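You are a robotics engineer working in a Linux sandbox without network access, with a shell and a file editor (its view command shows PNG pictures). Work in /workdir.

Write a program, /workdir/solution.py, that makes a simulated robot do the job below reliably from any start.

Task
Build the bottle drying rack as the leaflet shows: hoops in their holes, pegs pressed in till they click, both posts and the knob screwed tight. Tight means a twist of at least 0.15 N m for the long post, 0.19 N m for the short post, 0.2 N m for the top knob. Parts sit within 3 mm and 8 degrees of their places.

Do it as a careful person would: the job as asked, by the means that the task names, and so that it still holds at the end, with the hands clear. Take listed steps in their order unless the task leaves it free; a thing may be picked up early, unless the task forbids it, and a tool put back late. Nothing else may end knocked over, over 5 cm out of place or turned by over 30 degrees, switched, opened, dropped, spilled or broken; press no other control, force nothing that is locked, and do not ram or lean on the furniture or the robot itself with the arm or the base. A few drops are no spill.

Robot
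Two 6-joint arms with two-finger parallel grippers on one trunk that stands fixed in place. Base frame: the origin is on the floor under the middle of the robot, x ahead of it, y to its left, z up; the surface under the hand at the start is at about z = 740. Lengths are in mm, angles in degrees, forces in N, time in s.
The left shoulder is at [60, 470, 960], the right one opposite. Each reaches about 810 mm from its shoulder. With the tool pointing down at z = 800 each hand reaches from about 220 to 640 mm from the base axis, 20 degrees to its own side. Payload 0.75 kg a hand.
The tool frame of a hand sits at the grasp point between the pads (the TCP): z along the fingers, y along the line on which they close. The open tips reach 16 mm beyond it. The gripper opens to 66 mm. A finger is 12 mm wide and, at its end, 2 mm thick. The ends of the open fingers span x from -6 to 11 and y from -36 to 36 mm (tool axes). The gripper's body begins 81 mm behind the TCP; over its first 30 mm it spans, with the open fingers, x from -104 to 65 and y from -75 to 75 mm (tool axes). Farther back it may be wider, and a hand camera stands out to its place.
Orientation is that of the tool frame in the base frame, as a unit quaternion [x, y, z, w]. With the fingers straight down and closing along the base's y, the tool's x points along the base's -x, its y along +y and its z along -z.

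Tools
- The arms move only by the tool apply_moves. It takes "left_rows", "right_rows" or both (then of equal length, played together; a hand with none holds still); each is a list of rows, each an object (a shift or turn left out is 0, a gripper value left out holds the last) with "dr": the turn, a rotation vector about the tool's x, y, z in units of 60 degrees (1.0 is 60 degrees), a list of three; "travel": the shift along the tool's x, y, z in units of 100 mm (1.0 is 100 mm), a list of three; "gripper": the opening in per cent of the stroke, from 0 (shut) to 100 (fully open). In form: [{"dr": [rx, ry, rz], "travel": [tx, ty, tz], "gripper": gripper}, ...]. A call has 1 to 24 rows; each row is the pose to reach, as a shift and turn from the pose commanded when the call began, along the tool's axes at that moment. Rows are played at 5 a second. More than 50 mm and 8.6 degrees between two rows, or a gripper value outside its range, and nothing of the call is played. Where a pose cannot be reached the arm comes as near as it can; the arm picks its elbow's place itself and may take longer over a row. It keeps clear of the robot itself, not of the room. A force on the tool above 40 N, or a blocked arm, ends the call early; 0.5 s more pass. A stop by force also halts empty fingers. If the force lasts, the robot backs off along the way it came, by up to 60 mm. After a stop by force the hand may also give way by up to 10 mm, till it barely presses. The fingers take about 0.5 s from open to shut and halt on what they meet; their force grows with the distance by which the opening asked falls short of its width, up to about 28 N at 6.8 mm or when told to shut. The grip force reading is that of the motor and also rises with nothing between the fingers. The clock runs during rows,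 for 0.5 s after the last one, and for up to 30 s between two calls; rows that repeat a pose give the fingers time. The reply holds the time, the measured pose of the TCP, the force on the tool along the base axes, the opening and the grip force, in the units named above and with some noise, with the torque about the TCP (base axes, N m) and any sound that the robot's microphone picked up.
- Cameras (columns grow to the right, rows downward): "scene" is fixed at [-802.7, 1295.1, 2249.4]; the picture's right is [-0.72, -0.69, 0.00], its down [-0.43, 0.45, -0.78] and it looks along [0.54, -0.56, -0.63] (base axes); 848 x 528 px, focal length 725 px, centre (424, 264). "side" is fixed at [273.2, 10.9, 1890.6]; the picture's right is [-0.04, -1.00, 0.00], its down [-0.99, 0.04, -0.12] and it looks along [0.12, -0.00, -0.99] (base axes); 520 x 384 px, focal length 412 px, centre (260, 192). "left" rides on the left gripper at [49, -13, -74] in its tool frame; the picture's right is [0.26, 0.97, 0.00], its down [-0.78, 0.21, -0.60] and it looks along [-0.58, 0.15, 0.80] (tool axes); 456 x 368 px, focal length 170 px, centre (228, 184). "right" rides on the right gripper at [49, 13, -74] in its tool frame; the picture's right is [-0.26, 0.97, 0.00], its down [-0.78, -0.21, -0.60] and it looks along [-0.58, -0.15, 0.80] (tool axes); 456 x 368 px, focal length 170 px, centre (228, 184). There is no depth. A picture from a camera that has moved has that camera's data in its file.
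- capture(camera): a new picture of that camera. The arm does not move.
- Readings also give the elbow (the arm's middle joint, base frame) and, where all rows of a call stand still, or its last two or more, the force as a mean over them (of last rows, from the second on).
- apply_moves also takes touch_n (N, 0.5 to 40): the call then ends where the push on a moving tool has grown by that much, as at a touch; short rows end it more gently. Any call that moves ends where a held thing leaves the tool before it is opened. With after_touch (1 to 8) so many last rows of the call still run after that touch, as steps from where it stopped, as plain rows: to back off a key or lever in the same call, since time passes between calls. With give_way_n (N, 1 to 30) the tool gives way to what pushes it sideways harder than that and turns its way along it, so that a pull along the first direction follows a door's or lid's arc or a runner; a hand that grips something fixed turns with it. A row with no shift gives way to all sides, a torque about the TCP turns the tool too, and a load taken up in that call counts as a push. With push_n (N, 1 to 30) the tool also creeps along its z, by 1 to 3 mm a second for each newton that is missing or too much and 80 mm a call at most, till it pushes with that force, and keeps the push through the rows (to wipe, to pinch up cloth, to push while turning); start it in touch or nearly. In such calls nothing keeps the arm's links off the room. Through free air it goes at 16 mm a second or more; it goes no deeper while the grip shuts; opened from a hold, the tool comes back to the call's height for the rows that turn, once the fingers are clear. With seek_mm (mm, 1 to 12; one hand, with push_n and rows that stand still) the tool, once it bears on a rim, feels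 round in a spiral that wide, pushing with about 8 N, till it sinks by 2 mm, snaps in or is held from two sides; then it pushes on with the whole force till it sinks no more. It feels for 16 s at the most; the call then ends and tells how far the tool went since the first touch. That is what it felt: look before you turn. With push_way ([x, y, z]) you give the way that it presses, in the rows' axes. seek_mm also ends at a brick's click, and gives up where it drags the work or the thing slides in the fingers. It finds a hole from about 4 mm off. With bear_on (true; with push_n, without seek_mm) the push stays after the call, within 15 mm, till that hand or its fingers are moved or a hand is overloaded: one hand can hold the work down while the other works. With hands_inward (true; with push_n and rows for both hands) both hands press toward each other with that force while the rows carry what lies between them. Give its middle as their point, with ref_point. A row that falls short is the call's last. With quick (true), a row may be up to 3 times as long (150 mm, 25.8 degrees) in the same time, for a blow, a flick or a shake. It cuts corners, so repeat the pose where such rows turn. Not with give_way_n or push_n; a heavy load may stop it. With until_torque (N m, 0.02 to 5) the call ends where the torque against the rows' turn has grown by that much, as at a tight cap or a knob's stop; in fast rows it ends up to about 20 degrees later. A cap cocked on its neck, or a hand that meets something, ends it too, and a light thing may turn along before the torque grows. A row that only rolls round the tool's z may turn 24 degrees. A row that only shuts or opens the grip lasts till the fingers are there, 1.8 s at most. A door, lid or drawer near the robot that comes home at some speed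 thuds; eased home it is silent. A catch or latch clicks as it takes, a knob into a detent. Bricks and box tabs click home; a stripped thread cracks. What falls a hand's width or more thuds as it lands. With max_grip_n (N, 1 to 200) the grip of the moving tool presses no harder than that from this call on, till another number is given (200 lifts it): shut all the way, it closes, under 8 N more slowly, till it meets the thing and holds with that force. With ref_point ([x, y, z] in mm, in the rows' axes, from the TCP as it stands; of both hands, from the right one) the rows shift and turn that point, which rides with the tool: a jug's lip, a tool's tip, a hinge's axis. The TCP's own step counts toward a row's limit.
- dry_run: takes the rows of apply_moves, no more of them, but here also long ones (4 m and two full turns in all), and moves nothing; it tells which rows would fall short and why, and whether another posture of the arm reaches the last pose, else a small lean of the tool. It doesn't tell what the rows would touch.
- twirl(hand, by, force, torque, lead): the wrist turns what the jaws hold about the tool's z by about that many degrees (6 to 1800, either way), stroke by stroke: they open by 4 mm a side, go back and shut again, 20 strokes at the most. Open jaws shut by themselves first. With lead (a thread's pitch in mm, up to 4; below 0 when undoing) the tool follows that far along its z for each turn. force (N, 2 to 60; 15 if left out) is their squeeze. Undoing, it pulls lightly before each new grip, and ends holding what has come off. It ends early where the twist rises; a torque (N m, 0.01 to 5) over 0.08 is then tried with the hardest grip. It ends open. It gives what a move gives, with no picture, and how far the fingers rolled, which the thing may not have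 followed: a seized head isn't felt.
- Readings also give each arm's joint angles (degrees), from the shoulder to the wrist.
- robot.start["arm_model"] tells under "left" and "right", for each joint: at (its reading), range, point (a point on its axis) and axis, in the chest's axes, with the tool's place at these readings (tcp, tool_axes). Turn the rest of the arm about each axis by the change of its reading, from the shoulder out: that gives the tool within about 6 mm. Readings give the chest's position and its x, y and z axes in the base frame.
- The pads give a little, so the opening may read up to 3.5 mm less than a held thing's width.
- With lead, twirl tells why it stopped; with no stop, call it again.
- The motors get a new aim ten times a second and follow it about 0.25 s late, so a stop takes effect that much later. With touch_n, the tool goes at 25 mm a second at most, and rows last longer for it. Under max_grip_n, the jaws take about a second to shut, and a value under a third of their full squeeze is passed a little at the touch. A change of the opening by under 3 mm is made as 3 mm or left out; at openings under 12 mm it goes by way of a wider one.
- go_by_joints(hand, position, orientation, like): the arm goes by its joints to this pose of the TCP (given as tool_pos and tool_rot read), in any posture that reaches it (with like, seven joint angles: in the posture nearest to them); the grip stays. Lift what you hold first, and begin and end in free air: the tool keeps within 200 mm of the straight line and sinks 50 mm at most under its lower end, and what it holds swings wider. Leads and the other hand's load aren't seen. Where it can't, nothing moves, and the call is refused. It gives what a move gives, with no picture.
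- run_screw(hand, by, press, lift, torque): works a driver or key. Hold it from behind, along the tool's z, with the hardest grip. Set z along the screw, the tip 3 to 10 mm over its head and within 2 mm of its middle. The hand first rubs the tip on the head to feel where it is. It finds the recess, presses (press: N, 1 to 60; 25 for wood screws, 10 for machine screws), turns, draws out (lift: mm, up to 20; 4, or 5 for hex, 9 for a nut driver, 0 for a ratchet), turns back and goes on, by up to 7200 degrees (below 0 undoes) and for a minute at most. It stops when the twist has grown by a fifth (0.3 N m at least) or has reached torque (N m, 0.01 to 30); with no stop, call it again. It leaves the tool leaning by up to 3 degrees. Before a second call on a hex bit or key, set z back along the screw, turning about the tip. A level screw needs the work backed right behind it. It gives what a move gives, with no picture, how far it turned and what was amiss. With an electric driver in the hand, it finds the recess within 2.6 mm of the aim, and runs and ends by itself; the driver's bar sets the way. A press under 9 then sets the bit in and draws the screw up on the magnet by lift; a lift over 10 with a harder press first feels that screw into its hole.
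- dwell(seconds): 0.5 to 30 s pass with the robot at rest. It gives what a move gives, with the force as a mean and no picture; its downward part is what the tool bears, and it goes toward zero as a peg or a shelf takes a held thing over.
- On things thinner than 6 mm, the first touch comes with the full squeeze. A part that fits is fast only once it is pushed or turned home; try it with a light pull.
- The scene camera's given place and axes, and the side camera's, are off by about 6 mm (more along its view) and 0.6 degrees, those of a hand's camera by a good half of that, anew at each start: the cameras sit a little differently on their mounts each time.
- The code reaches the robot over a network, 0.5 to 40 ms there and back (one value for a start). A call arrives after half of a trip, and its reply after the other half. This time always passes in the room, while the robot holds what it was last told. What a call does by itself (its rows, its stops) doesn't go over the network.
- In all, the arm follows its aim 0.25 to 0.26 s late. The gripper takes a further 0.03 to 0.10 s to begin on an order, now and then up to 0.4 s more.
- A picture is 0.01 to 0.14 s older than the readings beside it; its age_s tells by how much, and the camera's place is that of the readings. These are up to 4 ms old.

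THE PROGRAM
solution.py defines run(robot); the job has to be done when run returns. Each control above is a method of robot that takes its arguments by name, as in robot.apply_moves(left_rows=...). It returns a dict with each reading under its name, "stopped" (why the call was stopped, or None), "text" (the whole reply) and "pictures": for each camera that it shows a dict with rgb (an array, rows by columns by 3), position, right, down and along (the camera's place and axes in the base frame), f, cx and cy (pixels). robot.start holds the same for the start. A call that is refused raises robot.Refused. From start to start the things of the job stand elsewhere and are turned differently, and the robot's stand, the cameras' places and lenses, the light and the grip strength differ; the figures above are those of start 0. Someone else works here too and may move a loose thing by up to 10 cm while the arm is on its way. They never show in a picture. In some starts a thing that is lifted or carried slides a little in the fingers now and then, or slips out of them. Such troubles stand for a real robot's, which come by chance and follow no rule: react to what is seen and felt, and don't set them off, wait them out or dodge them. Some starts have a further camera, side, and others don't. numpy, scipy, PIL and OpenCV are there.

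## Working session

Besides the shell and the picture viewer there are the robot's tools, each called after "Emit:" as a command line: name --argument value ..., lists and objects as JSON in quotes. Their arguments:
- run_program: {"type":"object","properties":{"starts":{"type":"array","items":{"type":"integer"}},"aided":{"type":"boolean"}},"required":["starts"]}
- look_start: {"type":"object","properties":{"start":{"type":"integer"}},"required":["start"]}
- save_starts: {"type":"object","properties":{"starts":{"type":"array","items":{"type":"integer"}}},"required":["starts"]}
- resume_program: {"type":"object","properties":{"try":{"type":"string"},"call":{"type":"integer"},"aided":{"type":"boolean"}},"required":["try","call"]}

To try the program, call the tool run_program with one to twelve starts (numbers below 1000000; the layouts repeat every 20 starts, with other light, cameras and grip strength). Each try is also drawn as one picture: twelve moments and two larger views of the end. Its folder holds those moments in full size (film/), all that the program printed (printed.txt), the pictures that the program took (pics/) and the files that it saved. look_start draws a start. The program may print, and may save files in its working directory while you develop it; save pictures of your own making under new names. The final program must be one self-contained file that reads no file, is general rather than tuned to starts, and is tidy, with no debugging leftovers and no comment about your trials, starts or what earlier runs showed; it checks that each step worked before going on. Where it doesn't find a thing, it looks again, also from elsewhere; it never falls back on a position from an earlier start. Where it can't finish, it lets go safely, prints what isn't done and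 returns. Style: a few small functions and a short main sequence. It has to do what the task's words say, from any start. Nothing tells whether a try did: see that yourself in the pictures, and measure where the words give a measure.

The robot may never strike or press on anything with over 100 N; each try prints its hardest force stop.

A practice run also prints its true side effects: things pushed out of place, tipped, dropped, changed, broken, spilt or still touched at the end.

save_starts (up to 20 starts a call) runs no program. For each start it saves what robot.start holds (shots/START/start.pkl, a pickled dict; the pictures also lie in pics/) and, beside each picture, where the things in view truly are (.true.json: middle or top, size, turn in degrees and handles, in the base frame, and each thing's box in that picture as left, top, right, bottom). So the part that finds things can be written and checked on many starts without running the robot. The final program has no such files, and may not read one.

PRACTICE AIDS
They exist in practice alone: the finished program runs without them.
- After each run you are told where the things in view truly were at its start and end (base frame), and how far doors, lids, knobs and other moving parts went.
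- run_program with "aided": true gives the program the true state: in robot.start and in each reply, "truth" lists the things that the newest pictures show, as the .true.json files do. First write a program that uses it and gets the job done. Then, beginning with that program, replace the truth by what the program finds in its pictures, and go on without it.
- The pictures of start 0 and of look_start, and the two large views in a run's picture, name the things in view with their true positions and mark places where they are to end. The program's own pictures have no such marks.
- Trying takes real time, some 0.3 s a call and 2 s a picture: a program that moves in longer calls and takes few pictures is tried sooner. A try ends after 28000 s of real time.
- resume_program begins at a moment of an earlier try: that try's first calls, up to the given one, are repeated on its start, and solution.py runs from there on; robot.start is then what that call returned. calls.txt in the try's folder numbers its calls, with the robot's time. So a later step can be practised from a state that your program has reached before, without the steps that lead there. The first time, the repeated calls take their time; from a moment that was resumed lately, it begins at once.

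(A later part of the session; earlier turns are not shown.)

```bash
cd /workdir && cat src/50_world* src/60_handling*
```

```text
# ------------------------------------------------------------------ what is on the table

class Part(Thing):
    """A part of the rack. Its origin is at its foot, its seat is its pose on the base."""

    def __init__(self, name, shape, period, grips, rest, rise=0.0):
        super().__init__(name, shape)
        self.period = period  # it looks the same after such a turn about its axis
        self.grips = grips    # where it can be held: (height over its foot, heading, thickness)
        self.rest = rest      # its axis' height when it lies on its side
        self.rise = rise      # what it adds to the tower's height
        self.middle = np.array([0, 0, HUB / 2 if period == 90 else max(grips)[0] * 0.6])
        self.ends = [np.eye(4), shift(z=np.ptp(shape[0][0][:, 2]) + 2 * shape[0][0][:, 2].min()) @ turn(y=180)]
        self.girth = max(norm(points[:, :2], axis=1).max() for points, _ in shape)

    def width(self, grasp):
        """Its thickness between the fingers."""
        return min(self.grips, key=lambda grip: abs(wrap(bearing(grasp[:, 1]) - 90 - grip[1], 180)))[2]


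class Bench:
    """The arms and all that is known of the table."""

    def __init__(self, robot):
        self.arms = self.right, self.left = Arm(robot, "right"), Arm(robot, "left")
        self.base, self.leaflet = Thing("rack base", base_shape()), Thing("leaflet", leaflet_shape())
        self.mat, self.insert = Thing("mat", tray_shape(*MAT_HALF)), Thing("insert", tray_shape(*INSERT_HALF))
        self.hoops = [Part("hoop", hoop_shape(), 180, [(75, 90, 11), (45, 0, 56.6)], 4.5) for _ in HOOP_SLOTS]
        self.pegs = {colour: [Part(f"{colour} peg", peg_shape(colour), 10, grips, 7.5) for _ in range(3)]
                     for colour, grips in (("orange", [(77, 0, 12)]), ("green", [(95, 0, 12), (132, 0, 12)]))}
        self.posts = [Part(name, post_shape(name), 10, [(top - 8, 0, 26)], 13, top)
                      for name, top in POST_BODY.items()]
        self.crowns = [Part(f"{colour} crown", crown_shape(colour), 90, [(18.5, 0, 31)], None, HUB)
                       for colour in CROWN_ARM]
        self.knob = Part("top knob", knob_shape(), 10, [(29, 0, 32)], 16)
        self.parts = [*self.hoops, *self.pegs["orange"], *self.pegs["green"], *self.crowns, self.knob, *self.posts]
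        self.area = None

    def loose(self):
        return [part for part in self.parts if part.seat is None and all(arm.held is not part for arm in self.arms)]

    def seated(self):
        return [part for part in self.parts if part.seat is not None]

    def arm_for(self, part):
        return self.right if part in (*self.posts, *self.crowns, self.knob) else self.left

    def half(self, arm):
        """The part of the table that an arm searches, as (x, x, y, y)."""
        near, _, right, left = self.area
        return (near + 15, 780, -100, left) if arm is self.left else (near + 15, 780, right, 100)

    def scene(self, *without):
        """All things that have been found, with those in a hand or on the base put in place."""
        for part in self.seated():
            part.pose = self.base.pose @ part.seat
        for arm in self.arms:
            if arm.held:
                arm.held.pose = arm.pose @ inv(arm.grasp)
        things = [self.base, self.leaflet, self.mat, self.insert, *self.parts]
        return [thing for thing in things if thing.pose is not None and thing not in without]

    def tower_seat(self):
        """The seat of the tower's next part."""
        return shift(*STUD, FLOOR + sum(part.rise for part in self.seated()))

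    def ground(self, point):
        """The height of the surface at a point."""
        tower = self.base.pose @ self.tower_seat()
        if norm(tower[:2, 3] - point[:2]) < 13:
            return tower[2, 3]
        for thing, half, top in ((self.base, BASE_HALF, FLOOR), (self.mat, MAT_HALF, 5), (self.insert, INSERT_HALF, 5)):
            if thing.pose is not None and (abs(carry(inv(thing.pose), point)[:2]) < half).all():
                return TABLE + top
        return TABLE

    def obstacles(self, *without, over=TABLE):
        points = np.concatenate([carry(thing.pose, thing.skin) for thing in self.scene(*without)])
        return cKDTree(points[points[:, 2] > over + 5], balanced_tree=False)


def gap(obstacles, poses, points, enough=20.0):
    """How near these points of the tool frame come to the obstacles in any of the poses."""
    moved = np.concatenate([carry(pose, points) for pose in poses])
    moved = moved[moved[:, 2] < obstacles.maxes[2] + enough]
    return obstacles.query(moved, distance_upper_bound=enough)[0].min(initial=enough)


def stances(part, floor):
    """The ways a part may stand or lie, each with the turns to try and its look-alikes."""
    yield shift(z=floor), np.arange(0, part.period, 10 if part.period == 10 else 6), part.ends[:1]
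    if part.rest:
        yield shift(-part.middle[2], 0, floor + part.rest) @ turn(y=90), np.arange(0, 360, 8), part.ends


def likeness(bench, part, pose, pictures):
    """Fits a part to the pictures, starting from a pose. Returns how well it matches, and its pose."""
    trial, views = Thing(part.name, part.shape, pose), [copy.copy(picture) for picture in pictures]
    share, length = fit(views, bench.scene(part) + [trial], about(trial, RESTING), (), (8, 7, 5, 4, 3, 2, 2))[trial]
    return share * ramp(length, 20, 60), trial.pose


def locate(bench, part, pictures, area, floor):
    """Searches the pictures for a part, standing or lying. Returns how sure the best find is, and its pose."""
    best = 0, None
    for stance, yaws, ends in stances(part, floor):
        for score, pose in search(pictures, part.shape, stance, yaws, area, bench.scene(part), count=5):
            for end in ends if score > 0.35 and best[0] < 0.7 else ():
                guess = shift(z=bench.ground(carry(pose, part.middle)) - floor) @ pose @ end
                share, found = likeness(bench, part, guess, pictures)
                if share * score ** 0.5 > best[0]:
                    best = share * score ** 0.5, found
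        if best[0] > 0.7:
            break
    return best


def locate_base(bench, pictures):
    """Fits the base where it is thought to be or, failing that, where the pictures show it."""
    def poses():
        yield base.pose
        for _, pose in search(pictures, base.shape, shift(z=TABLE), np.arange(0, 360, 4), (250, 720, -350, 350), slack=6):
            yield pose

    base, before = bench.base, bench.base.pose
    for base.pose in poses():
        trials = [copy.copy(picture) for picture in pictures]
        share, length = fit(trials, bench.scene(), about(base, ON_TABLE), (), (14, 10, 8, 5, 3, 2, 2), STEADY)[base]
        if share > 0.6 and length > 100:
            return
    base.pose = before
    raise Moved(base)


def table_area(pictures):
    """The table top's extent as (x, x, y, y)."""
    xs, ys = np.arange(120, 800, 4.0), np.arange(-800, 800, 4.0)
    wood = layer([(picture, np.float32(~picture.blind)) for picture in pictures], "wood", TABLE, xs, ys, 0)
    wood = cv2.morphologyEx(np.uint8(wood > 0.8), cv2.MORPH_OPEN, np.ones((3, 3)))
    _, _, boxes, _ = cv2.connectedComponentsWithStats(wood)
    x, y, wide, long, _ = max(boxes[1:], key=lambda box: box[4])
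    return xs[x], xs[x + wide - 1], ys[y], ys[y + long - 1]


def place_fixtures(bench, pictures):
    """Finds the leaflet and the two trays, and the tray's tint in each camera."""
    foot = [(block((0, 100), (-210, 210), (0, 1)), "paper")]
    bench.leaflet.pose = search(pictures, foot, shift(z=TABLE), np.arange(-40, 40, 2), (520, 820, -300, 300),
                                [bench.base])[0][1]
    for arm, tray, area in ((bench.left, bench.insert, (300, 600, 120, 540)),
                            (bench.right, bench.mat, (300, 600, -580, -200))):
        own = [picture for picture in pictures if picture.arm is arm]
        tray.pose = search(own, tray.shape, shift(z=TABLE), np.arange(0, 180, 3), area, [bench.base])[0][1]
        fit(own, bench.scene(), about(tray, ON_TABLE), [bench.base], (8, 5, 3))
        inside = [picture.blueness()[paint(picture, [tray])[0] == 0] for picture in own]
        arm.cast = float(np.median(np.concatenate(inside)))


# ------------------------------------------------------------------ moving among things

CLEAR = 35.0  # how far the hand stands back from a grip
IN_HAND = (2.5, .5, 2, .7, 4, .7)
SLIPS = [shift(x, 0, z) @ turn(y=angle) for z in (0, 6, 12) for x in (0, 4, -4) for angle in (0, 8, -8, 18, -18)]


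def load_skin(arm, opening):
    """The surface of the hand and of what it holds, in the tool frame."""
    held = [carry(inv(arm.grasp), arm.held.skin)] if arm.held else []
    return np.concatenate([hand_skin(opening), *held])


def swing(arm, start, goal):
    """Poses on the way from start to goal by the joints."""
    first, last = arm.posture(start), arm.posture(goal)
    for count in itertools.count(int(abs(last - first).max() / 14) + 1):
        poses = [arm.true_pose(joints) for joints in np.linspace(first, last, count + 1)]
        steps = np.array([to_six(inv(a) @ b) for a, b in zip(poses, poses[1:])])
        if norm(steps[:, :3], axis=1).max() < 32 and norm(steps[:, 3:], axis=1).max() < 6.5:
            return poses[1:]


def raised(arm, pose, height):
    """The pose lifted to a height, and drawn in or out as far as the arm needs."""
    for reach in sorted(range(-200, 120, 10), key=abs):
        moved = carry(turn(z=arm.heading(pose[:3, 3])), (reach, 0, max(height - pose[2, 3], 0)))
        if arm.reaches(shift(*moved) @ pose, margin=2):
            return shift(*moved) @ pose
    return pose


def travel(bench, arm, goal, gripper=None, low=TABLE):
    """Goes to a pose over the lowest way that keeps clear of everything, the other arm parked."""
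    if goal is not arm.home:
        park(bench, bench.left if arm is bench.right else bench.right)
    obstacles, points = bench.obstacles(arm.held), load_skin(arm, max(arm.opening, gripper or 0))[::2]
    start, ways = arm.pose, []

    def room(poses):
        lowest = min(carry(pose, points)[:, 2].min() for pose in poses)
        return min(gap(obstacles, poses, points), lowest - TABLE)

    ends = 0.8 * room([start, goal])
    for height in range(int(max(min(start[2, 3], goal[2, 3]), low)), 1160, 25):
        first, last = raised(arm, start, height), raised(arm, goal, height)
        up, across, down = line(start, first, 20), swing(arm, first, last), line(last, goal, 20)
        spare = min(room(up + down) - min(ends, 10), room(across) - 16)
        ways.append((spare, up + across + down))
        if spare >= 0:
            break
    spare, poses = max(ways, key=lambda way: way[0])
    if spare < 0 and room(poses) < min(4, ends):
        raise Trouble(f"the {arm.name} arm finds no clear way")
    arm.run(poses, gripper)


def park(bench, arm):
    if norm(arm.pose[:3, 3] - arm.home[:3, 3]) > 30:
        travel(bench, arm, arm.home, low=TABLE + 260)


def glance(bench, arm, thing, earlier=()):
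    """Measures a thing in a new picture, which it returns."""
    picture, before, fits = arm.look(), thing.pose, []
    for reaches in ((7, 5, 3, 2, 2), (24, 18, 12, 7, 5, 3, 2, 2)):
        thing.pose, views = before, [copy.copy(view) for view in (*earlier, picture)]
        loose = about(thing, ON_TABLE if thing is bench.base else RESTING)
        fits.append((fit(views, bench.scene(), loose, (), reaches, STEADY)[thing][0], thing.pose, views[-1]))
        if fits[0][0] > 0.7:
            break
    share, thing.pose, picture = max(fits, key=lambda found: found[0])
    if share < 0.5:
        thing.pose = before
        raise Moved(thing)
    return picture


def check_ends(bench, part, picture):
    """Makes sure that a lying part has not been taken end for end."""
    (share, _), (other, pose) = (likeness(bench, part, part.pose @ end, [picture]) for end in part.ends)
    if other > share + 0.1:
        part.pose = pose
        raise Trouble(f"the {part} lies the other way round")


def check_grip(bench, arm, picture):
    """Measures how the held part sits in the fingers, where it may have slid or swung."""
    part, scene, best = arm.held, bench.scene(), (0.3, arm.grasp)
    if not arm.holds(arm.width):
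        raise Trouble(f"the {part} has slipped out")
    for slip in SLIPS:
        part.pose = arm.pose @ slip @ inv(arm.grasp)
        share, _ = fit([copy.copy(picture)], scene, {part: (arm.pose, IN_HAND)}, (), (7, 5, 3, 2, 2), STEADY)[part]
        if share > best[0] + 0.1:
            best = share, inv(part.pose) @ arm.pose
        if share > 0.7:
            break
    arm.grasp = best[1]


# ------------------------------------------------------------------ choosing grips

@functools.cache
def grasps(part, tilts):
    """The hand's poses in a part's axes, each with a cost, the cheapest first."""
    found, own = [], cKDTree(part.skin)
    for (rank, (hold, heading, width)), tilt, flip in itertools.product(enumerate(part.grips), tilts, (0, 180)):
        for back in (0, 5, 10, 13, 16, 18) if tilt > 25 and part.rest else [0]:
            grasp = shift(z=hold) @ downward(heading, tilt, flip) @ shift(-2.5 * (part.period == 90), 0, -back)
            if gap(own, [grasp], hand_skin(width + JAW_ROOM), 3) > 2.5:
                found.append(((min(tilt, 45) / 15) ** 1.5 + flip / 180 + back / 5 + 2 * rank + width / 10, grasp))
    return sorted(found, key=lambda option: option[0])


def turned(part, pose):
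    """All the poses in which the part looks as it does in this one."""
    return [pose @ turn(z=angle) for angle in range(0, 360, max(part.period, 15))]


def awkwardness(arm, hand):
    joints = _, _, elbow, twist, pitch, roll = arm.posture(hand)
    return (abs(twist) / 40 + abs(roll) / 120 + 3 * ramp(pitch, 35, 12) + 3 * ramp(elbow, 45, 24)
            + 3 * sum(abs(joints - mishap).max() < 18 for mishap in arm.mishaps))


def surroundings(bench, part, pose):
    """The obstacles round a part that rests in a pose, and the height of the surface under it."""
    ground = bench.ground(carry(pose, part.middle))
    return bench.obstacles(part, over=ground), ground


def way_in(hand):
    """Poses on the hand's way to a grip: down from above, then along its fingers."""
    back = hand @ shift(z=-CLEAR)
    return [hand, hand @ shift(z=-CLEAR / 2), *(shift(z=height) @ back for height in range(0, 120, 20))]


def best_turn(arm, part, pose, grasp, room):
    """The cost and the turn of a resting part for which the hand gets to it best."""
    obstacles, ground = room
    points, options, best = hand_skin(part.width(grasp) + JAW_ROOM), [], (np.inf, None)
    for variant in turned(part, pose):
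        hand = variant @ grasp
        if (arm.reaches(hand, 4) and (points @ hand[2, :3]).min() + hand[2, 3] > ground + 1.5
                and arm.reaches(hand @ shift(z=-CLEAR), 1) and arm.reaches(shift(z=CLEAR) @ hand, 1)):
            options.append((awkwardness(arm, hand), variant))
    for cost, variant in sorted(options, key=lambda option: option[0]):
        if cost < best[0]:
            clear = gap(obstacles, way_in(variant @ grasp), points, 14)
            if clear > 4 and cost + (14 - clear) / 2 < best[0]:
                best = cost + (14 - clear) / 2, variant
    return best


def plan(bench, arm, part, start, goals, tilts):
    """How to take a part from start to the first goal that works: (start, grasp, goal) or None."""
    here = surroundings(bench, part, start)
    grips = [(cost, grasp, functools.cache(functools.partial(best_turn, arm, part, start, grasp, here)))
             for cost, grasp in grasps(part, tilts)]
    for goal in goals:
        best, there = (np.inf, None), surroundings(bench, part, goal)
        for cost, grasp, take in grips:
            if cost < best[0] and cost + take()[0] < best[0]:
                effort, end = best_turn(arm, part, goal, grasp, there)
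                if cost + take()[0] + effort < best[0]:
                    best = cost + take()[0] + effort, (take()[1], grasp, end)
        if best[1]:
            return best[1]
    return None


# ------------------------------------------------------------------ taking and putting

def approach(bench, arm, thing, grasp, opening):
    """Brings the open fingers round a thing, measuring it on the way."""
    travel(bench, arm, thing.pose @ grasp @ shift(z=-CLEAR), opening)
    first = glance(bench, arm, thing)
    if lean(thing.pose) > 45:
        check_ends(bench, thing, first)
    arm.glide(thing.pose @ grasp @ shift(z=-20), pace=10)
    glance(bench, arm, thing, [first])
    arm.settle(thing.pose @ grasp, within=2)


def pick(bench, arm, part, grasp):
    approach(bench, arm, part, grasp, part.width(grasp) + JAW_ROOM)
    if lean(part.pose) > 45:
        arm.push(shift(z=-2) @ part.pose @ grasp)
    arm.grip(0)
    if not arm.holds(part.width(grasp)):
        raise Moved(part)
    along_pads = to_six(inv(part.pose @ grasp) @ arm.pose) * (1, 0, 1, 0, 1, 0)
    arm.held, arm.grasp, arm.width = part, grasp @ to_pose(along_pads), part.width(grasp)
    arm.glide(shift(z=25) @ arm.pose, pace=7)


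def let_go(arm):
    """Stops pressing, opens the fingers and draws them back."""
    arm.relax()
    if arm.held:
        arm.held.pose, arm.held = arm.pose @ inv(arm.grasp), None
    arm.grip(arm.opening + JAW_ROOM + 1)
    arm.glide(arm.pose @ shift(z=-CLEAR), pace=10)


def free_spots(bench, arm, part):
    """Poses in which a part can stand clear of everything near an arm, the best first."""
    tray = bench.mat if arm is bench.right else bench.insert
    others, spots = cKDTree(bench.obstacles(part, bench.mat, bench.insert).data[:, :2]), []
    for spot in block(np.arange(bench.area[0] + 70, 600, 20), tray.place[1] + arm.side * np.arange(-60, 240, 20), [0]):
        grounds = {bench.ground(spot + corner) for corner in block((-35, 35), (-35, 35), [0])}
        room = others.query(spot[:2])[0]
        flaws = (len(grounds) > 1) + max(45 + part.girth - room, 0) / 10
        cost = 200 * flaws + abs(norm(spot[:2] - arm.shoulder[:2]) - 440) / 3 - min(room, 110)
        spots.append((cost, spot + max(grounds) * UP))
    chosen = []
    for _, spot in sorted(spots, key=lambda option: option[0]):
        if all(norm(spot - other) > 50 for other in chosen):
            chosen.append(spot)
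    return [shift(*spot) for spot in chosen[:5]]


def put_down(bench, arm, pose):
    travel(bench, arm, shift(z=25) @ pose @ arm.grasp)
    check_grip(bench, arm, arm.look())
    arm.settle(shift(z=6) @ pose @ arm.grasp, within=3)
    arm.push(shift(z=-4) @ pose @ arm.grasp)
    let_go(arm)


def lay_down(bench, arm):
    """Lowers the held part, as it hangs under the hand, on to a free spot."""
    spot = free_spots(bench, arm, arm.held)[0]
    hand = spot @ downward(arm.heading(spot[:, 3])) @ shift(z=-load_skin(arm, arm.opening)[:, 2].max())
    put_down(bench, arm, hand @ inv(arm.grasp))


def bring_near(bench, part):
    """Stands a part near its arm or, if that cannot be done at once, lays it there."""
    arm = bench.arm_for(part)
    if arm is bench.left and lean(part.pose) < 45:
        return False
    spots = free_spots(bench, arm, part)
    lying = [spot @ turn(z=arm.heading(spot[:, 3]) + 180 + angle) @ shift(-part.middle[2], 0, part.rest) @ turn(y=90)
             for angle in (0, 45, -45, 90, -90, 135, -135) for spot in spots[:2] if part.rest]
    for goals, tilts in ((spots * (arm is bench.right), range(0, 75, 8)), (lying, range(50, 155, 10))):
        way = plan(bench, arm, part, part.pose, goals, tilts)
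        if way:
            part.pose, grasp, goal = way
            pick(bench, arm, part, grasp)
            put_down(bench, arm, goal)
            return True
    return False


def clear_way(bench):
    """Takes loose parts away from between the trays, where the base has to move."""
    for part in bench.loose():
        if part.pose is not None and bench.arm_for(part) is bench.right and part.place[1] > bench.mat.place[1] + 110:
            bring_near(bench, part)
```

```bash
cd /workdir && cat src/62_survey* src/65_base* 
```

```text
# ------------------------------------------------------------------ looking round
# Views are (x, y) looked at, the hand's height and its roll.

SWEEPS = {"right": [(580, -60, 260, 0), (400, -150, 260, 60), (560, -230, 260, -20),
                    (380, -330, 250, 0), (560, -430, 260, -40), (430, -520, 280, -90)],
          "left": [(430, 200, 290, -50), (450, 280, 290, 0), (420, 400, 290, 60)]}
MIDDLE = [(360, 0, 270, -40), (500, 60, 270, 0), (340, 160, 270, 30)]
ELSEWHERE = [(0, 0, 0, 0), (-50, 40, 10, 35), (30, -50, 20, -35)]


def sweep(arm, views):
    pictures = []
    for x, y, height, roll in views:
        arm.glide(view_pose(arm, (x, y, TABLE), height, roll))
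        pictures.append(arm.look())
    arm.glide(arm.home)
    return pictures


def hunt(bench, part, pictures):
    """Searches for a part on its arm's side, on the tower, on the base and on the other side."""
    x, y, top = (bench.base.pose @ bench.tower_seat())[:3, 3]
    corners = carry(bench.base.pose, block(*np.outer(BASE_HALF, (-1, 1)), [0]))
    own, other = sorted(bench.arms, key=lambda arm: arm is not bench.arm_for(part))
    best = 0, None
    for arm, area, floor in ((own, bench.half(own), TABLE + 3), (own, (x - 12, x + 12, y - 12, y + 12), top),
                             (own, np.sort(corners.T[:2])[:, ::3].ravel(), TABLE + FLOOR),
                             (other, bench.half(other), TABLE + 3)):
        if best[0] < 0.6:
            views = [picture for picture in pictures if picture.arm is arm]
            best = max(best, locate(bench, part, views, area, floor), key=lambda find: find[0])
    return best


def locate_parts(bench, pictures):
    """Finds each loose part where it was before or else anywhere, the plain cases first."""
    place_fixtures(bench, pictures)
    for part in bench.loose():
        if part.pose is not None:
            share, pose = likeness(bench, part, part.pose, pictures)
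            part.pose = pose if share > 0.6 else None
    for enough, part in itertools.product((0.66, 0.5), bench.loose()):
        if part.pose is None:
            sure, pose = hunt(bench, part, pictures)
            part.pose = pose if sure > enough else None


def survey(bench):
    """Calibrates both arms on the base and finds everything on the table."""
    views, pictures, fingers, bench.base.pose = [], [], {}, None
    for arm in bench.arms:
        arm.offsets, arm.mount = np.zeros(6), to_pose(MOUNTS[arm.name])
        arm.glide(arm.home, gripper=STROKE)
    for arm in bench.arms:
        own = gather_views(arm, bench.base)
        views += own
        own += sweep(arm, SWEEPS[arm.name])
        fingers[arm] = sight_fingers(arm, own)
        pictures += own
    if solve_offsets(views, fingers, [bench.base]) > 0.5:
        raise Trouble("the views of the base do not agree")
    for picture in pictures:
        picture.place()
    bench.area = table_area(pictures)
    locate_parts(bench, pictures)


def look_round(bench, attempt):
    """Finds everything anew, each time from other places."""
    pictures = []
    for arm, views in ((bench.right, SWEEPS["right"]), (bench.left, MIDDLE + SWEEPS["left"])):
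        arm.grip(STROKE)
        pictures += sweep(arm, np.add(views, ELSEWHERE[attempt % len(ELSEWHERE)]))
    locate_base(bench, pictures)
    locate_parts(bench, pictures)


def count_parts(bench):
    for part in bench.loose():
        if part.pose is None:
            raise Trouble(f"no {part} is to be seen")




# ------------------------------------------------------------------ drawing the base within reach
# Places on the table are complex numbers here; the base's pose is (centre, facing).

PIVOT = 175.0  # the radius of gyration of the base's friction
CELL = 4.0
HANDLE_ROOM = 32.0


def flat(points):
    points = np.asarray(points, float)
    return points[..., 0] + 1j * points[..., 1]


def overreach(bench, centre, facing):
    """How far the hoops' slots, the pegs' slots and the stud lie beyond easy reach."""
    def distance(arm, place):
        return abs(centre + facing * place - flat(arm.shoulder))

    hoops = [np.minimum(*(distance(bench.left, flat(slot) + tilt) for tilt in (60j, -60j))) - 570
             for slot in HOOP_SLOTS]
    pegs = [distance(bench.left, flat(slot)) - 635 for slots in PEG_SLOTS.values() for slot in slots]
    return np.maximum([np.max(hoops, 0), np.max(pegs, 0), 2 * (distance(bench.right, flat(STUD)) - 525)], 0)


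def free_space(bench):
    """A function that tells how far the base's outline is from other things and the table's edge."""
    taken = np.ones((400, 250), np.uint8)
    taken[:, :int((bench.area[0] - 4) / CELL)] = 0
    for thing in bench.scene(bench.base, *bench.seated()):
        points = carry(thing.pose, thing.skin)
        cells = np.int32(np.round((points[points[:, 2] < TABLE + 60, :2] + (0, 800)) / CELL))
        if len(cells) and bench.ground(thing.place) < TABLE + FLOOR:
            cv2.fillConvexPoly(taken, cv2.convexHull(cells), 0)
    space = CELL * (cv2.distanceTransform(taken, cv2.DIST_L2, 5) - cv2.distanceTransform(1 - taken, cv2.DIST_L2, 5))
    corners = flat([(1, 1), (-1, 1), (-1, -1), (1, -1)] * np.array(BASE_HALF)) / CELL
    rim = np.concatenate([np.linspace(a, b, int(abs(b - a) / 5), endpoint=False)
                          for a, b in zip(corners, np.roll(corners, 1))])
    table = np.array([np.min([np.roll(space, (-round(at.imag), -round(at.real)), (0, 1)) for at in rim * facing], 0)
                      for facing in np.exp(1j * np.radians(np.arange(0, 180, 2)))])

    def clearance(centre, facing):
        cells = (centre + 800j) / CELL + (.5 + .5j)
        return table[np.int32(np.round(np.angle(facing, True) / 2)) % 90,
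                     np.int32(cells.imag).clip(0, 399), np.int32(cells.real).clip(0, 249)]

    return clearance


def pulled(centre, facing, handle, move):
    """The base's pose after a point of it has been drawn along a straight line."""
    angle = np.angle(facing * handle / move)
    swung = 2 * np.arctan(np.tan(angle / 2) * np.exp(-abs(move * handle) / (PIVOT ** 2 + abs(handle) ** 2)))
    after = facing * np.exp(1j * (swung - angle))
    return centre + move + (facing - after) * handle, after


def free_handles(bench):
    """The empty sockets and the stud or, once all are filled, the sockets of the short pegs."""
    places = [(x, y + 25) for x, y in HOOP_SLOTS[::2]] + [*PEG_SLOTS["orange"], *PEG_SLOTS["green"], STUD]
    seats = [part.seat[:2, 3] for part in bench.seated()]
    return flat([place for place in places if all(norm(seat - place) > 30 for seat in seats)] or PEG_SLOTS["orange"])


def next_pulls(bench, clearance, centre, facing):
    """All the pulls from these poses: (pose's index, handle, move, effort, centre, facing)."""
    handles = free_handles(bench)[:, None, None]
    moves = np.exp(1j * np.radians(np.arange(0, 360, 15)))[:, None] * np.arange(14, 170, 14)
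    centre, facing = centre[:, None, None, None], facing[:, None, None, None]
    before, start = clearance(centre, facing), centre + facing * handles
    reach = np.min([np.maximum(abs(start - flat(arm.shoulder)), abs(start + moves - flat(arm.shoulder)))
                    for arm in bench.arms], 0)
    centre, facing = pulled(centre, facing, handles, moves)
    room = np.minimum.accumulate(clearance(centre, facing), axis=-1)
    effort = 4 + abs(moves) / 100 + 0.4 * np.maximum(20 - room, 0) + np.maximum(reach - 620, 0) / 10
    chosen = node, handle, way, length = np.nonzero((room >= np.minimum(before - 1, 6)) & (reach < 660))
    return node, handles[handle, 0, 0], moves[way, length], effort[chosen], centre[chosen], facing[chosen]


def best_pulls(bench, needs):
    """Searches the chains of pulls. Returns the first pulls (handle, move) that help, best first."""
    clearance, cheapest = free_space(bench), np.full((40, 80, 36), np.inf)
    centre, facing, effort = flat([bench.base.place]), flat([bench.base.pose[:, 0]]), np.zeros(1)
    now, firsts, found = (needs @ overreach(bench, centre, facing))[0], None, {}
    while len(centre):
        node, handle, move, more, centre, facing = next_pulls(bench, clearance, centre, facing)
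        firsts, effort = np.c_[handle, move] if firsts is None else firsts[node], effort[node] + more
        costs = effort + needs @ overreach(bench, centre, facing)
        order = np.argsort(costs)
        for index in order[:1000]:
            if costs[index] < found.get(tuple(firsts[index]), now):
                found[tuple(firsts[index])] = costs[index]
        cells = np.ravel_multi_index(np.int32([centre.real // 24, centre.imag // 24, np.angle(facing, True) // 10]),
                                     cheapest.shape, mode="wrap")
        keep = order[np.unique(cells[order], return_index=True)[1]]
        keep = keep[effort[keep] + 4 < np.minimum(cheapest.flat[cells[keep]], min(found.values(), default=now))]
        cheapest.flat[cells[keep]] = effort[keep]
        centre, facing, effort, firsts = centre[keep], facing[keep], effort[keep], firsts[keep]
    return sorted(found, key=found.get)


def pull_grip(bench, handle, move):
    """The arm and the pose in the base's axes in which it can best make a pull, or None."""
    base, options = bench.base, []
    spot = shift(handle.real, handle.imag, FLOOR + 7)
    for arm, heading, tilt, flip in itertools.product(bench.arms, range(0, 360, 15),
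                                                      (0, 12, 24, 36), (0, 180)):
        grasp = spot @ downward(heading, tilt, flip) @ shift(-3, 0, -12)
        hand = base.pose @ grasp
        ends = [hand, shift(move.real, move.imag) @ hand]
        if (tilt or not flip) and all(arm.reaches(end, 5) and arm.reaches(end @ shift(z=-CLEAR), 2) for end in ends):
            across = abs(np.sin(np.angle(flat(hand[:, 1]) / move)))
            options.append((max(awkwardness(arm, end) for end in ends) + tilt / 15 + 2 * across, arm, grasp))
    after = pulled(flat(base.place), flat(base.pose[:, 0]), handle, move)[1] / flat(base.pose[:, 0])
    swung = base.pose @ spot @ turn(z=-np.angle(after, True)) @ inv(spot)
    points = np.concatenate([base.skin, *(carry(part.seat, part.skin) for part in bench.seated())])
    points = carry(base.pose, points[(norm(points - spot[:3, 3], axis=1) > 14) & (points[:, 2] > RIM + 1)])
    own, others = cKDTree(points), bench.obstacles(base, *bench.seated())
    for _, arm, grasp in sorted(options, key=lambda option: option[0])[:40]:
        hands = way_in(base.pose @ grasp)
        if (gap(own, hands + [swung @ grasp], hand_skin(HANDLE_ROOM)) > 7 and
                gap(others, [shift(step.real, step.imag) @ hands[0] for step in np.linspace(0, move, 5)],
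                    hand_skin(HANDLE_ROOM)) > 12):
            return arm, grasp
    return None


def view_base(bench, arm, roll=0.0):
    travel(bench, arm, view_pose(arm, bench.base.place, 270, roll))
    locate_base(bench, [arm.look()])


def drag(bench, arm, grasp, move):
    """Takes the base by a socket or the stud and draws it along."""
    base = bench.base
    approach(bench, arm, base, grasp, HANDLE_ROOM)
    arm.grip(0)
    if not 4 < arm.opening < 21:
        raise Moved(base)
    start, handle = arm.pose, flat(carry(grasp, (3, 0, 12)))
    goal = shift(move.real, move.imag) @ start
    arm.play(line(start, goal, 7))
    lag = flat(goal[:, 3] - arm.pose[:, 3])
    arm.play(line(goal, shift(lag.real, lag.imag) @ goal, 7))
    centre, facing = pulled(flat(base.place), flat(base.pose[:, 0]), handle, flat(arm.pose[:, 3] - start[:, 3]))
    base.pose = shift(centre.real, centre.imag, TABLE) @ turn(z=np.angle(facing, True))
    let_go(arm)
    view_base(bench, arm)


def arrange(bench, needs):
    """Draws the base to where the arms reach its hoop slots, peg slots and stud, as far as needed."""
    for pulls in range(16):
        strain = overreach(bench, flat(bench.base.place), flat(bench.base.pose[:, 0]))
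        if not strain[np.array(needs) > 0.5].any() or any(arm.held for arm in bench.arms):
            return
        if pulls == 0:
            clear_way(bench)
        for handle, move in best_pulls(bench, needs)[:30]:
            grip = pull_grip(bench, handle, move)
            if grip:
                drag(bench, *grip, move)
                break
        else:
            return
```

```bash
cd /workdir && cat src/70_steps* src/80_main*; cat dev/t0.py dev/t2.py dev/hooks.py
```

```text
# ------------------------------------------------------------------ putting parts in place

NUDGES = [(0, 0), (0, 0), (1.4, 0), (-1.4, 0), (0, 1.4), (0, -1.4)]
SLANTS = (0, 8, 16, 24, 32, 40, 48, 55)


def over(bench, arm, seat, height):
    """The hand's pose in which the held part is that high over its seat."""
    return shift(z=height) @ bench.base.pose @ seat @ arm.grasp


def clearance(bench, arm, seat):
    """How high the held part's foot is over its seat."""
    return (arm.pose @ inv(arm.grasp) - bench.base.pose @ seat)[2, 3]


def next_seat(bench, slots):
    """The free slot that is farthest from the left arm."""
    seats = [shift(*slot, FLOOR) for slot in slots if all(norm(part.seat[:2, 3] - slot) > 10 for part in bench.seated())]
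    return max(seats, key=lambda seat: norm((bench.base.pose @ seat)[:3, 3] - bench.left.shoulder))


def fetch(bench, parts, seat, tilts):
    """Gets one of these like parts in hand. Returns the arm, and the seat turned to suit its grip."""
    arm, goal = bench.arm_for(parts[0]), bench.base.pose @ seat
    if arm.held:
        goal = best_turn(arm, arm.held, goal, arm.grasp, surroundings(bench, arm.held, goal))[1]
        if goal is None:
            raise Trouble(f"the {arm.held} sits badly in the hand")
        return arm, inv(bench.base.pose) @ goal
    seen = sorted((part for part in parts if part.seat is None and part.pose is not None),
                  key=lambda part: (lean(part.pose) < 45, -norm(part.place - arm.shoulder)))
    if not seen:
        raise Trouble(f"no {parts[0]} is to be seen")
    for _ in range(4):
        for part in seen:
            way = plan(bench, arm, part, part.pose, [goal], tilts)
            if way:
                part.pose, grasp, goal = way
                seat = inv(bench.base.pose) @ goal
                pick(bench, arm, part, grasp)
                return arm, seat
        if not bring_near(bench, seen[0]):
            break
    raise Trouble(f"there is no way to bring the {parts[0]} to its place")


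def pecks(bench, arm, seat, mouth, forces):
    """Tries the held part again and again at the mouth of its seat, which lies that high over it.

    Yields at each push how high the part stays. A hoop is measured beside its sockets, as
    its feet do not show against them.
    """
    aside = 20 * (arm.held in bench.hoops) * np.sign(carry(inv(bench.base.pose @ seat), arm.shoulder)[0])
    for nudge in NUDGES:
        travel(bench, arm, over(bench, arm, seat @ shift(aside), mouth + 20))
        check_grip(bench, arm, glance(bench, arm, bench.base))
        arm.glide(over(bench, arm, seat, mouth + 7), pace=6)
        picture = glance(bench, arm, bench.base)
        if not aside:
            check_grip(bench, arm, picture)
        aim = shift(*nudge) @ over(bench, arm, seat, mouth)
        arm.settle(shift(z=3) @ aim, within=1.2)
        arm.push(shift(z=-3) @ aim)
        for force in forces:
            arm.press(aim, force)
            yield clearance(bench, arm, seat)
        arm.glide(shift(z=15) @ arm.pose, pace=6)
    raise Trouble(f"the {arm.held} does not go in")


def lower(bench, arm, seat, mouth, forces):
    for height in pecks(bench, arm, seat, mouth, forces):
        if height < mouth - 4:
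            return


def misfit(bench, part, seat, pictures):
    """How the pictures show a part shifted and turned from its seat, as a pose, or None if they do not."""
    place = bench.base.pose @ seat
    seen = Thing(part.name, part.shape, place)
    share, length = fit(pictures, bench.scene(part) + [seen], about(seen, (1, 1, 2, 3, 3, 5)), [bench.base],
                        (8, 6, 4, 3, 2, 2), STEADY)[seen]
    return inv(place) @ seen.pose if share > 0.4 and length > 15 else None


def set_on(bench, parts, seat, mouth):
    """Sets a part loosely in its place, lets go and checks that it sits there."""
    arm, seat = fetch(bench, parts, seat, SLANTS)
    part = arm.held
    lower(bench, arm, seat, mouth, (4, 6))
    arm.push(over(bench, arm, seat, -2))
    let_go(arm)
    error = misfit(bench, part, seat, [glance(bench, arm, bench.base)])
    if error is None or norm(error[:3, 3]) > 5 or lean(error) > 8 or abs(bearing(error[:, 0])) > 4:
        raise Trouble(f"the {part} does not sit in its place")
    part.seat = seat @ turn(z=bearing(error[:, 0]))


def set_hoop(bench):
    arrange(bench, (1, .25, .25))
    set_on(bench, bench.hoops, next_seat(bench, HOOP_SLOTS), PIN)


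def pinch(bench, hoop, error):
    """Takes a leaning hoop by its top and stands it upright in its sockets."""
    place = bench.base.pose @ hoop.seat
    room, options = surroundings(bench, hoop, place), []
    for arm, (cost, grasp) in itertools.product(bench.arms, grasps(hoop, SLANTS)):
        effort, variant = best_turn(arm, hoop, place, grasp, room)
        if variant is not None and hoop.width(grasp) < 20:
            options.append((cost + effort, arm, inv(bench.base.pose) @ variant @ grasp))
    if not options:
        raise Trouble("a hoop leans and no hand gets to it")
    _, arm, grasp = min(options, key=lambda option: option[0])
    aside = (hoop.seat @ error - hoop.seat)[:3] @ (inv(hoop.seat) @ grasp)[:, 3]
    approach(bench, arm, bench.base, shift(*aside) @ grasp, hoop.width(inv(hoop.seat) @ grasp) + JAW_ROOM)
    arm.grip(0)
    arm.settle(bench.base.pose @ grasp)
    let_go(arm)


def straighten_hoops(bench):
    """Looks at the hoops, which have play in their sockets, and pinches those that lean."""
    for _ in range(4):
        middle = carry(bench.base.pose, (*HOOP_SLOTS[1], 0))
        arm, pictures = min(bench.arms, key=lambda arm: norm(middle - arm.shoulder)), []
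        for roll in (-40, 40):
            travel(bench, arm, view_pose(arm, middle, 270, roll), STROKE)
            pictures.append(glance(bench, arm, bench.base))
        errors = {hoop: misfit(bench, hoop, hoop.seat, pictures) for hoop in bench.hoops}
        leaning = [hoop for hoop, error in errors.items()
                   if error is not None and abs(carry(error, hoop.middle)[0]) > 2.4]
        if not leaning:
            return
        pinch(bench, leaning[0], errors[leaning[0]])
    raise Trouble("a hoop does not stand upright")


def press_peg(bench, colour):
    """Presses a peg into its socket till it clicks."""
    arrange(bench, (0, 1, .7))
    arm, seat = fetch(bench, bench.pegs[colour], next_seat(bench, PEG_SLOTS[colour]), SLANTS)
    peg, snaps = arm.held, arm.snaps
    lower(bench, arm, seat, PIN, (4, 7, 10))
    for force in range(10, 30, 3):
        arm.press(over(bench, arm, seat, 0), force)
        if arm.snaps > snaps:
            peg.seat, peg.carrier = seat, bench.base
            return let_go(arm)
    raise Trouble(f"the {peg} does not click")


# ------------------------------------------------------------------ the tower

WRIST = 150.0  # how far the wrist rolls each way
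TIGHT = {"long post": 0.15, "short post": 0.19, "top knob": 0.2}  # N m
WRIST_FRICTION = 0.1


def set_crown(bench, crown):
    arrange(bench, (0, 0, 1))
    set_on(bench, [crown], bench.tower_seat(), STUD_LENGTH)
    crown.carrier = bench.base


def seen_height(bench, arm):
    """The height of the held part's foot as the camera sees it against the base, lifted or not."""
    picture = arm.look()
    fit([picture], bench.scene(), {}, [bench.base], (12, 9, 6, 4, 3, 2, 2), (6, 6, 6, 2, 2, 2))
    return (picture.pose @ inv(arm.mount) @ inv(arm.grasp))[2, 3]


def is_fast(bench, arm):
    """Pulls lightly at the held part. If it is fast, it stays or the base comes along."""
    start, height = arm.pose, seen_height(bench, arm)
    arm.play([shift(z=7) @ start] * 3)
    if seen_height(bench, arm) > height + 3:
        return False
    arm.play([start] * 2)
    return True


def start_thread(bench, part):
    """Sets a post or the knob on its stud and turns it, till it has taken the thread."""
    arrange(bench, (0, 0, 1))
    arm, seat = fetch(bench, [part], bench.tower_seat(), (0,))
    seat = seat @ turn(z=WRIST / 2 + arm.posture(over(bench, arm, seat, 0))[5])
    for _ in pecks(bench, arm, seat, 13 if part is bench.posts[0] else STUD_LENGTH - HUB, (4,)):
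        part.seat, foot = seat, shift(*(arm.pose @ inv(arm.grasp))[:3, 3])
        arm.play([shift(z=angle / 180) @ foot @ turn(z=angle) @ inv(foot) @ arm.pose
                  for angle in np.linspace(0, -1.5 * WRIST, 30)], force=2)
        arm.relax()
        if is_fast(bench, arm):
            return let_go(arm)
        part.seat = None


def stroke(bench, part):
    """Takes hold of a part on its thread and turns it on. Returns the twist it bears in the end."""
    arm, (hold, _, width) = bench.right, part.grips[0]
    place = carry(bench.base.pose @ part.seat, (0, 0, hold + 1))
    grasp = inv(bench.base.pose) @ shift(*place) @ downward(arm.heading(place))
    travel(bench, arm, bench.base.pose @ grasp @ shift(z=-30), width + JAW_ROOM)
    glance(bench, arm, bench.base)
    arm.roll(-WRIST)
    arm.settle(bench.base.pose @ grasp @ turn(z=-WRIST))
    arm.grip(0)
    if not arm.holds(width):
        part.seat = None
        raise Moved(part)
    twists = [0.0]
    if arm.roll(2 * WRIST - 10, until_torque=0.15):
        while len(twists) < 10 and min(twists[-2:]) < 0.38 and arm.joints[5] < 163:
            arm.move(np.tile([0, 0, 0, 0, 0, 5.0], (3, 1)))
            twists.append(arm.twist)
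    let_go(arm)
    arm.roll(-arm.joints[5])
    return np.mean(twists[-2:]) - WRIST_FRICTION


def screw_on(bench, part):
    """Screws a post or the knob down, stroke by stroke, till it is tight."""
    if part.seat is None:
        start_thread(bench, part)
    twists, tight = [0.0], TIGHT[part.name]
    while max(twists) < tight + 0.06 and len(twists) < 11 and sum(twist > tight / 2 for twist in twists) < 4:
        twists.append(stroke(bench, part))
    if max(twists) < tight / 2:
        part.seat = None
        raise Trouble(f"the {part} has not taken its thread")
    if max(twists) < tight:
        print(f"Not sure: the fingers slip on the {part} at {max(twists):.2f} N m")
    part.carrier = bench.base


# ------------------------------------------------------------------ the job

ATTEMPTS = 6


def back_off(bench, arm):
    """Gets a hand clear of the work. It keeps a loose part that it still holds."""
    if arm.held and arm.held.seat is None and arm.holds(arm.width):
        arm.relax()
        arm.glide(raised(arm, arm.pose, arm.pose[2, 3] + 30), pace=7)
    elif arm.held or arm.pose[2, 3] < TABLE + 245:
        let_go(arm)
    park(bench, arm)


def recover(bench, attempt):
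    """Takes stock after a mishap. A part in hand gets a second try before it is laid down."""
    for arm in sorted(bench.arms, key=lambda arm: arm.pose[2, 3]):
        back_off(bench, arm)
    for arm in bench.arms:
        if arm.held:
            view_base(bench, arm, ELSEWHERE[attempt % len(ELSEWHERE)][3])
            if attempt % 3:
                return
            lay_down(bench, arm)
            park(bench, arm)
    look_round(bench, attempt - 1)


def persist(bench, step, *details):
    """Does a step, and does it again after each mishap."""
    for arm in bench.arms:
        arm.mishaps.clear()
    for attempt in range(ATTEMPTS):
        try:
            if attempt and bench.area:
                recover(bench, attempt)
            return step(bench, *details)
        except Trouble as trouble:
            print(f"{step.__name__}: {trouble}")
            for arm in bench.arms:
                arm.mishaps.append(arm.joints)
    raise Trouble(f"{step.__name__} failed {ATTEMPTS} times")


def stand_down(bench, arm):
    """Leaves a hand empty and clear of the rack."""
    for _ in range(ATTEMPTS):
        try:
            back_off(bench, arm)
            if not arm.held:
                return
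            lay_down(bench, arm)
        except Trouble as trouble:
            print(f"stand_down: {trouble}")


def build(bench):
    persist(bench, survey)
    persist(bench, count_parts)
    for _ in HOOP_SLOTS:
        persist(bench, set_hoop)
    persist(bench, straighten_hoops)
    for colour, slots in PEG_SLOTS.items():
        for _ in slots:
            persist(bench, press_peg, colour)
    for post, crown in zip(bench.posts, bench.crowns):
        persist(bench, screw_on, post)
        persist(bench, set_crown, crown)
    persist(bench, screw_on, bench.knob)
    persist(bench, straighten_hoops)


def run(robot):
    bench = Bench(robot)
    try:
        build(bench)
    except Trouble as trouble:
        print(f"Not done: {trouble}. Not in place: {[part for part in bench.parts if part.seat is None]}")
    for arm in sorted(bench.arms, key=lambda arm: arm.pose[2, 3]):
        stand_down(bench, arm)
ATTEMPTS=4
_sab={}
_travel0=travel
def travel(bench,arm,goal,*a,**k):
    if 'rng' not in _sab:
        r=_sab['rng']=np.random.default_rng(int(abs(sum(_R[0].start['right_joint angles']))*10)+int(_R[0].start['pictures']['left']['rgb'].sum()%1000))
        _sab['todo']=[r.choice(['hoop','orange peg','green peg']),r.choice(['long post','short post','top knob','yellow crown','blue crown'])]
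    if arm.held and arm.held.name in _sab['todo']:
        _sab['todo'].remove(arm.held.name); share=_sab['rng'].uniform(.2,.7)
        def run(poses,gripper=None):
            del arm.run
            arm.play(poses[:int(len(poses)*share)+1]); log('SABOTAGE',arm.held.name,arm.pose[:3,3].round()); arm.grip(60); arm.grip(0)
            raise Trouble('dropped')
        arm.run=run
    return _travel0(bench,arm,goal,*a,**k)
_persist=persist
def persist(bench,step,*d):
    try: return _persist(bench,step,*d)
    except Trouble:
        if step.__name__ not in('set_hoop','press_peg','straighten_hoops'): raise
        log('SABOTAGE','skip',step.__name__)
        for arm in sorted(bench.arms,key=lambda arm:arm.pose[2,3]): stand_down(bench,arm)
import pickle, time, traceback, sys
np.set_printoptions(precision=1,suppress=True,linewidth=200)
_LOGF=[None]; _R=[None]; _DEPTH=[0]
def log(*a):
    if _LOGF[0] is None: _LOGF[0]=open('log.txt','w')
    r=_R[0]
    print('%4d %5.0f'%(len(r.calls)-1,r.t) if r else '',' '*_DEPTH[0],*a,file=_LOGF[0],flush=True)
class Rec:
    """records calls"""
    def __init__(s,robot):
        s._r=robot; s.start=robot.start; s.Refused=robot.Refused; s.calls=[('start',{},robot.start)]; s.truth=robot.start.get('truth'); s.t=0; s.known={}; _R[0]=s
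    def __getattr__(s,n):
        def f(**k):
            r=getattr(s._r,n)(**k); s.calls.append((n,k,r)); s.t=r.get('t',s.t)
            if r.get('truth'): s.truth=r['truth']
            h=[l for l in r.get('text','').split('\n') if 'heard' in l]
            if h or r.get('stopped'): log('!!',h,r.get('stopped'))
            return r
        return f
    def save(s): pickle.dump(s.calls,open('log.pkl','wb'))
def xyw(pose): return np.r_[pose[:3,3],bearing(pose[:,0]),lean(pose)]
def _spy(name,before=None,after=None,cls=None):
    f=getattr(cls,name) if cls else globals()[name]
    def g(*a,**k):
        t0=time.process_time()
        if before: m=before(*a,**k); m is None or log(name,m)
        _DEPTH[0]+=1
        try: r=f(*a,**k)
        except Trouble as e:
            _DEPTH[0]-=1
            if not hasattr(e,'told'): e.told=1; log('TROUBLE in',name,e)
            raise
        _DEPTH[0]-=1
        if after:
            m=after(r,*a,**k); dt=time.process_time()-t0
            m is None or log(name,'->',m,'cpu%.0f'%dt if dt>4 else '')
        return r
    g.__name__=name
    if cls: setattr(cls,name,g)
    else: globals()[name]=g
def _tr(name): return [(t['centre'],t['yaw'],t['tilt']) for t in (_R[0].truth or []) if name.split()[-1] in t['name'] and name.split()[0] in t['name']]
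def _near(bench,part):
    c=[t for t in _tr(part.name)]
    return min(c,key=lambda t:norm(np.subtract(t[0][:2],part.place[:2]))) if c and part.pose is not None else c
def _st(a): return 'F %s T %.2f open %.1f'%(a.force,a.twist,a.opening)
_fit=fit; _last={'fit':''}
def fit(pictures,scene,loose,*a,**k):
    b={t:t.pose for t in loose}; r=_fit(pictures,scene,loose,*a,**k)
    _last['fit']=' '.join('%s %.2f/%d d%s'%(t.name,*r[t],np.r_[t.pose[:3,3]-b[t][:3,3],norm(to_six(inv(b[t])@t.pose)[3:])]) for t in loose)
    return r
_glance=glance
def glance(*a,**k):
    try: return _glance(*a,**k)
    finally: log('glance',_last.get('fit'))
_seat={}
def _err(a):
    if not a.held or 'seat' not in _seat: return ''
    return 'foot %s'%((a.pose@inv(a.grasp))[:3,3]-(_seat['bench'].base.pose@_seat['seat'])[:3,3])
def _pk(bench,arm,seat,*a): _seat.update(bench=bench,seat=seat); return arm.held.name
def snap(B):
    T=[B.base,B.leaflet,B.mat,B.insert,*B.parts]
    return dict(poses=[t.pose for t in T],seats=[p.seat for p in B.parts],area=B.area,arms={a.name:(a.offsets,a.mount,a.cast,B.parts.index(a.held) if a.held else None,a.grasp) for a in (B.left,B.right)})
_S={}; _B=[None]
_spy('__init__',lambda b,r:_B.__setitem__(0,b),None,Bench)
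_spy('look',lambda a:_S.__setitem__(len(_R[0].calls),snap(_B[0])),None,Arm)
_spy('locate_parts',None,lambda r,b,P:'%s base %s'%([(p.name,None if p.pose is None else xyw(p.pose).round()) for p in b.loose() if p.pose is None or lean(p.pose)>10],xyw(b.base.pose)))
_spy('best_pulls',None,lambda r,b,n:(n,xyw(b.base.pose),overreach(b,flat(b.base.place),flat(b.base.pose[:,0])),len(r)))
_spy('drag',lambda b,a,g,m:(a.name,carry(g,(3,0,12)),np.round(m),'tilt %.0f'%(180-lean(g))),lambda r,b,a,g,m:(xyw(b.base.pose),_last['fit'],_tr('rack base')))
_spy('pick',lambda b,a,p,g:(p.name,xyw(p.pose),'tilt %.0f'%(180-lean(g))),lambda r,b,a,p,g:_st(a))
_spy('pecks',_pk)
def _crowns():
    b=_tr('rack base')
    return b and [(n[0],wrap(t[1]-b[0][1],90)) for n in('yellow crown','blue crown') for t in _tr(n) if t[0][2]>860]
def _hoops(): return [t[2] for t in _tr('hoop')]
_spy('misfit',None,lambda r,b,p,s,P:(p.name,s[0,3],None if r is None else (to_six(r),'mid %.1f'%carry(r,p.middle)[0]),_last['fit'].split()[-5 if 0 else len(p.name.split())],_hoops() if 'hoop' in p.name else _crowns()))
_spy('pinch',lambda b,h,e:h.seat[0,3])
_spy('let_go',lambda a:(_err(a),_st(a)) if a.held and a.held.seat is not None else None)
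_spy('play',None,lambda r,a,P,*x,**k:(_err(a),_st(a)) if a.held and a.held.seat is not None else None,Arm)
_spy('move',None,lambda r,a,S,*x,**k:'step q6 %.0f '%a.joints[5]+_st(a) if len(S)==3 and S[0][5]==5 else None,Arm)
_spy('seen_height',None,lambda r,b,a:'%.1f'%(r-(a.pose@inv(a.grasp))[2,3]))
_spy('is_fast',None,lambda r,b,a:r)
_spy('hunt',None,lambda r,b,p,P:None if r[0]>.66 and lean(r[1])<10 else (p.name,'%.2f'%r[0],r[1] is None or xyw(r[1]).round(),_tr(p.name)))
_spy('stroke',None,lambda r,b,p:'%.2f'%r)
_spy('push',lambda a,g:_err(a),lambda r,a,g:_err(a)+_st(a),Arm)
_spy('press',None,lambda r,a,g,f:'%g '%f+_err(a)+_st(a),Arm)
_spy('check_grip',None,lambda r,b,a,p:(_last['fit'],'truth',_near(b,a.held)))
_spy('put_down',lambda b,a,p:xyw(p),lambda r,b,a,p:'done')
_spy('roll',None,lambda r,a,ang,*x,**k:'%.0f %s q6 %.0f '%(ang,r,a.joints[5])+_err(a)+_st(a) if k else None,Arm)
_spy('travel'); _spy('plan',None,lambda r,*a:'none' if r is None else None)
_spy('recover',lambda b,n:n,lambda r,b,n:'ok')
_spy('screw_on',lambda b,p:p.name,lambda r,b,p:(_B[0].right.look() and _tr(p.name),_crowns(),_tr('rack base')))
for _n in ('set_hoop','press_peg','set_crown','start_thread','survey','count_parts','straighten_hoops'): _spy(_n,None,lambda r,*a:'ok')
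_run=run
def run(robot):
    robot=Rec(robot)
    try: _run(robot); log('END')
    except Exception: log(traceback.format_exc()); print('CRASH')
    finally: robot.save(); pickle.dump(_S,open('snaps.pkl','wb'))
```

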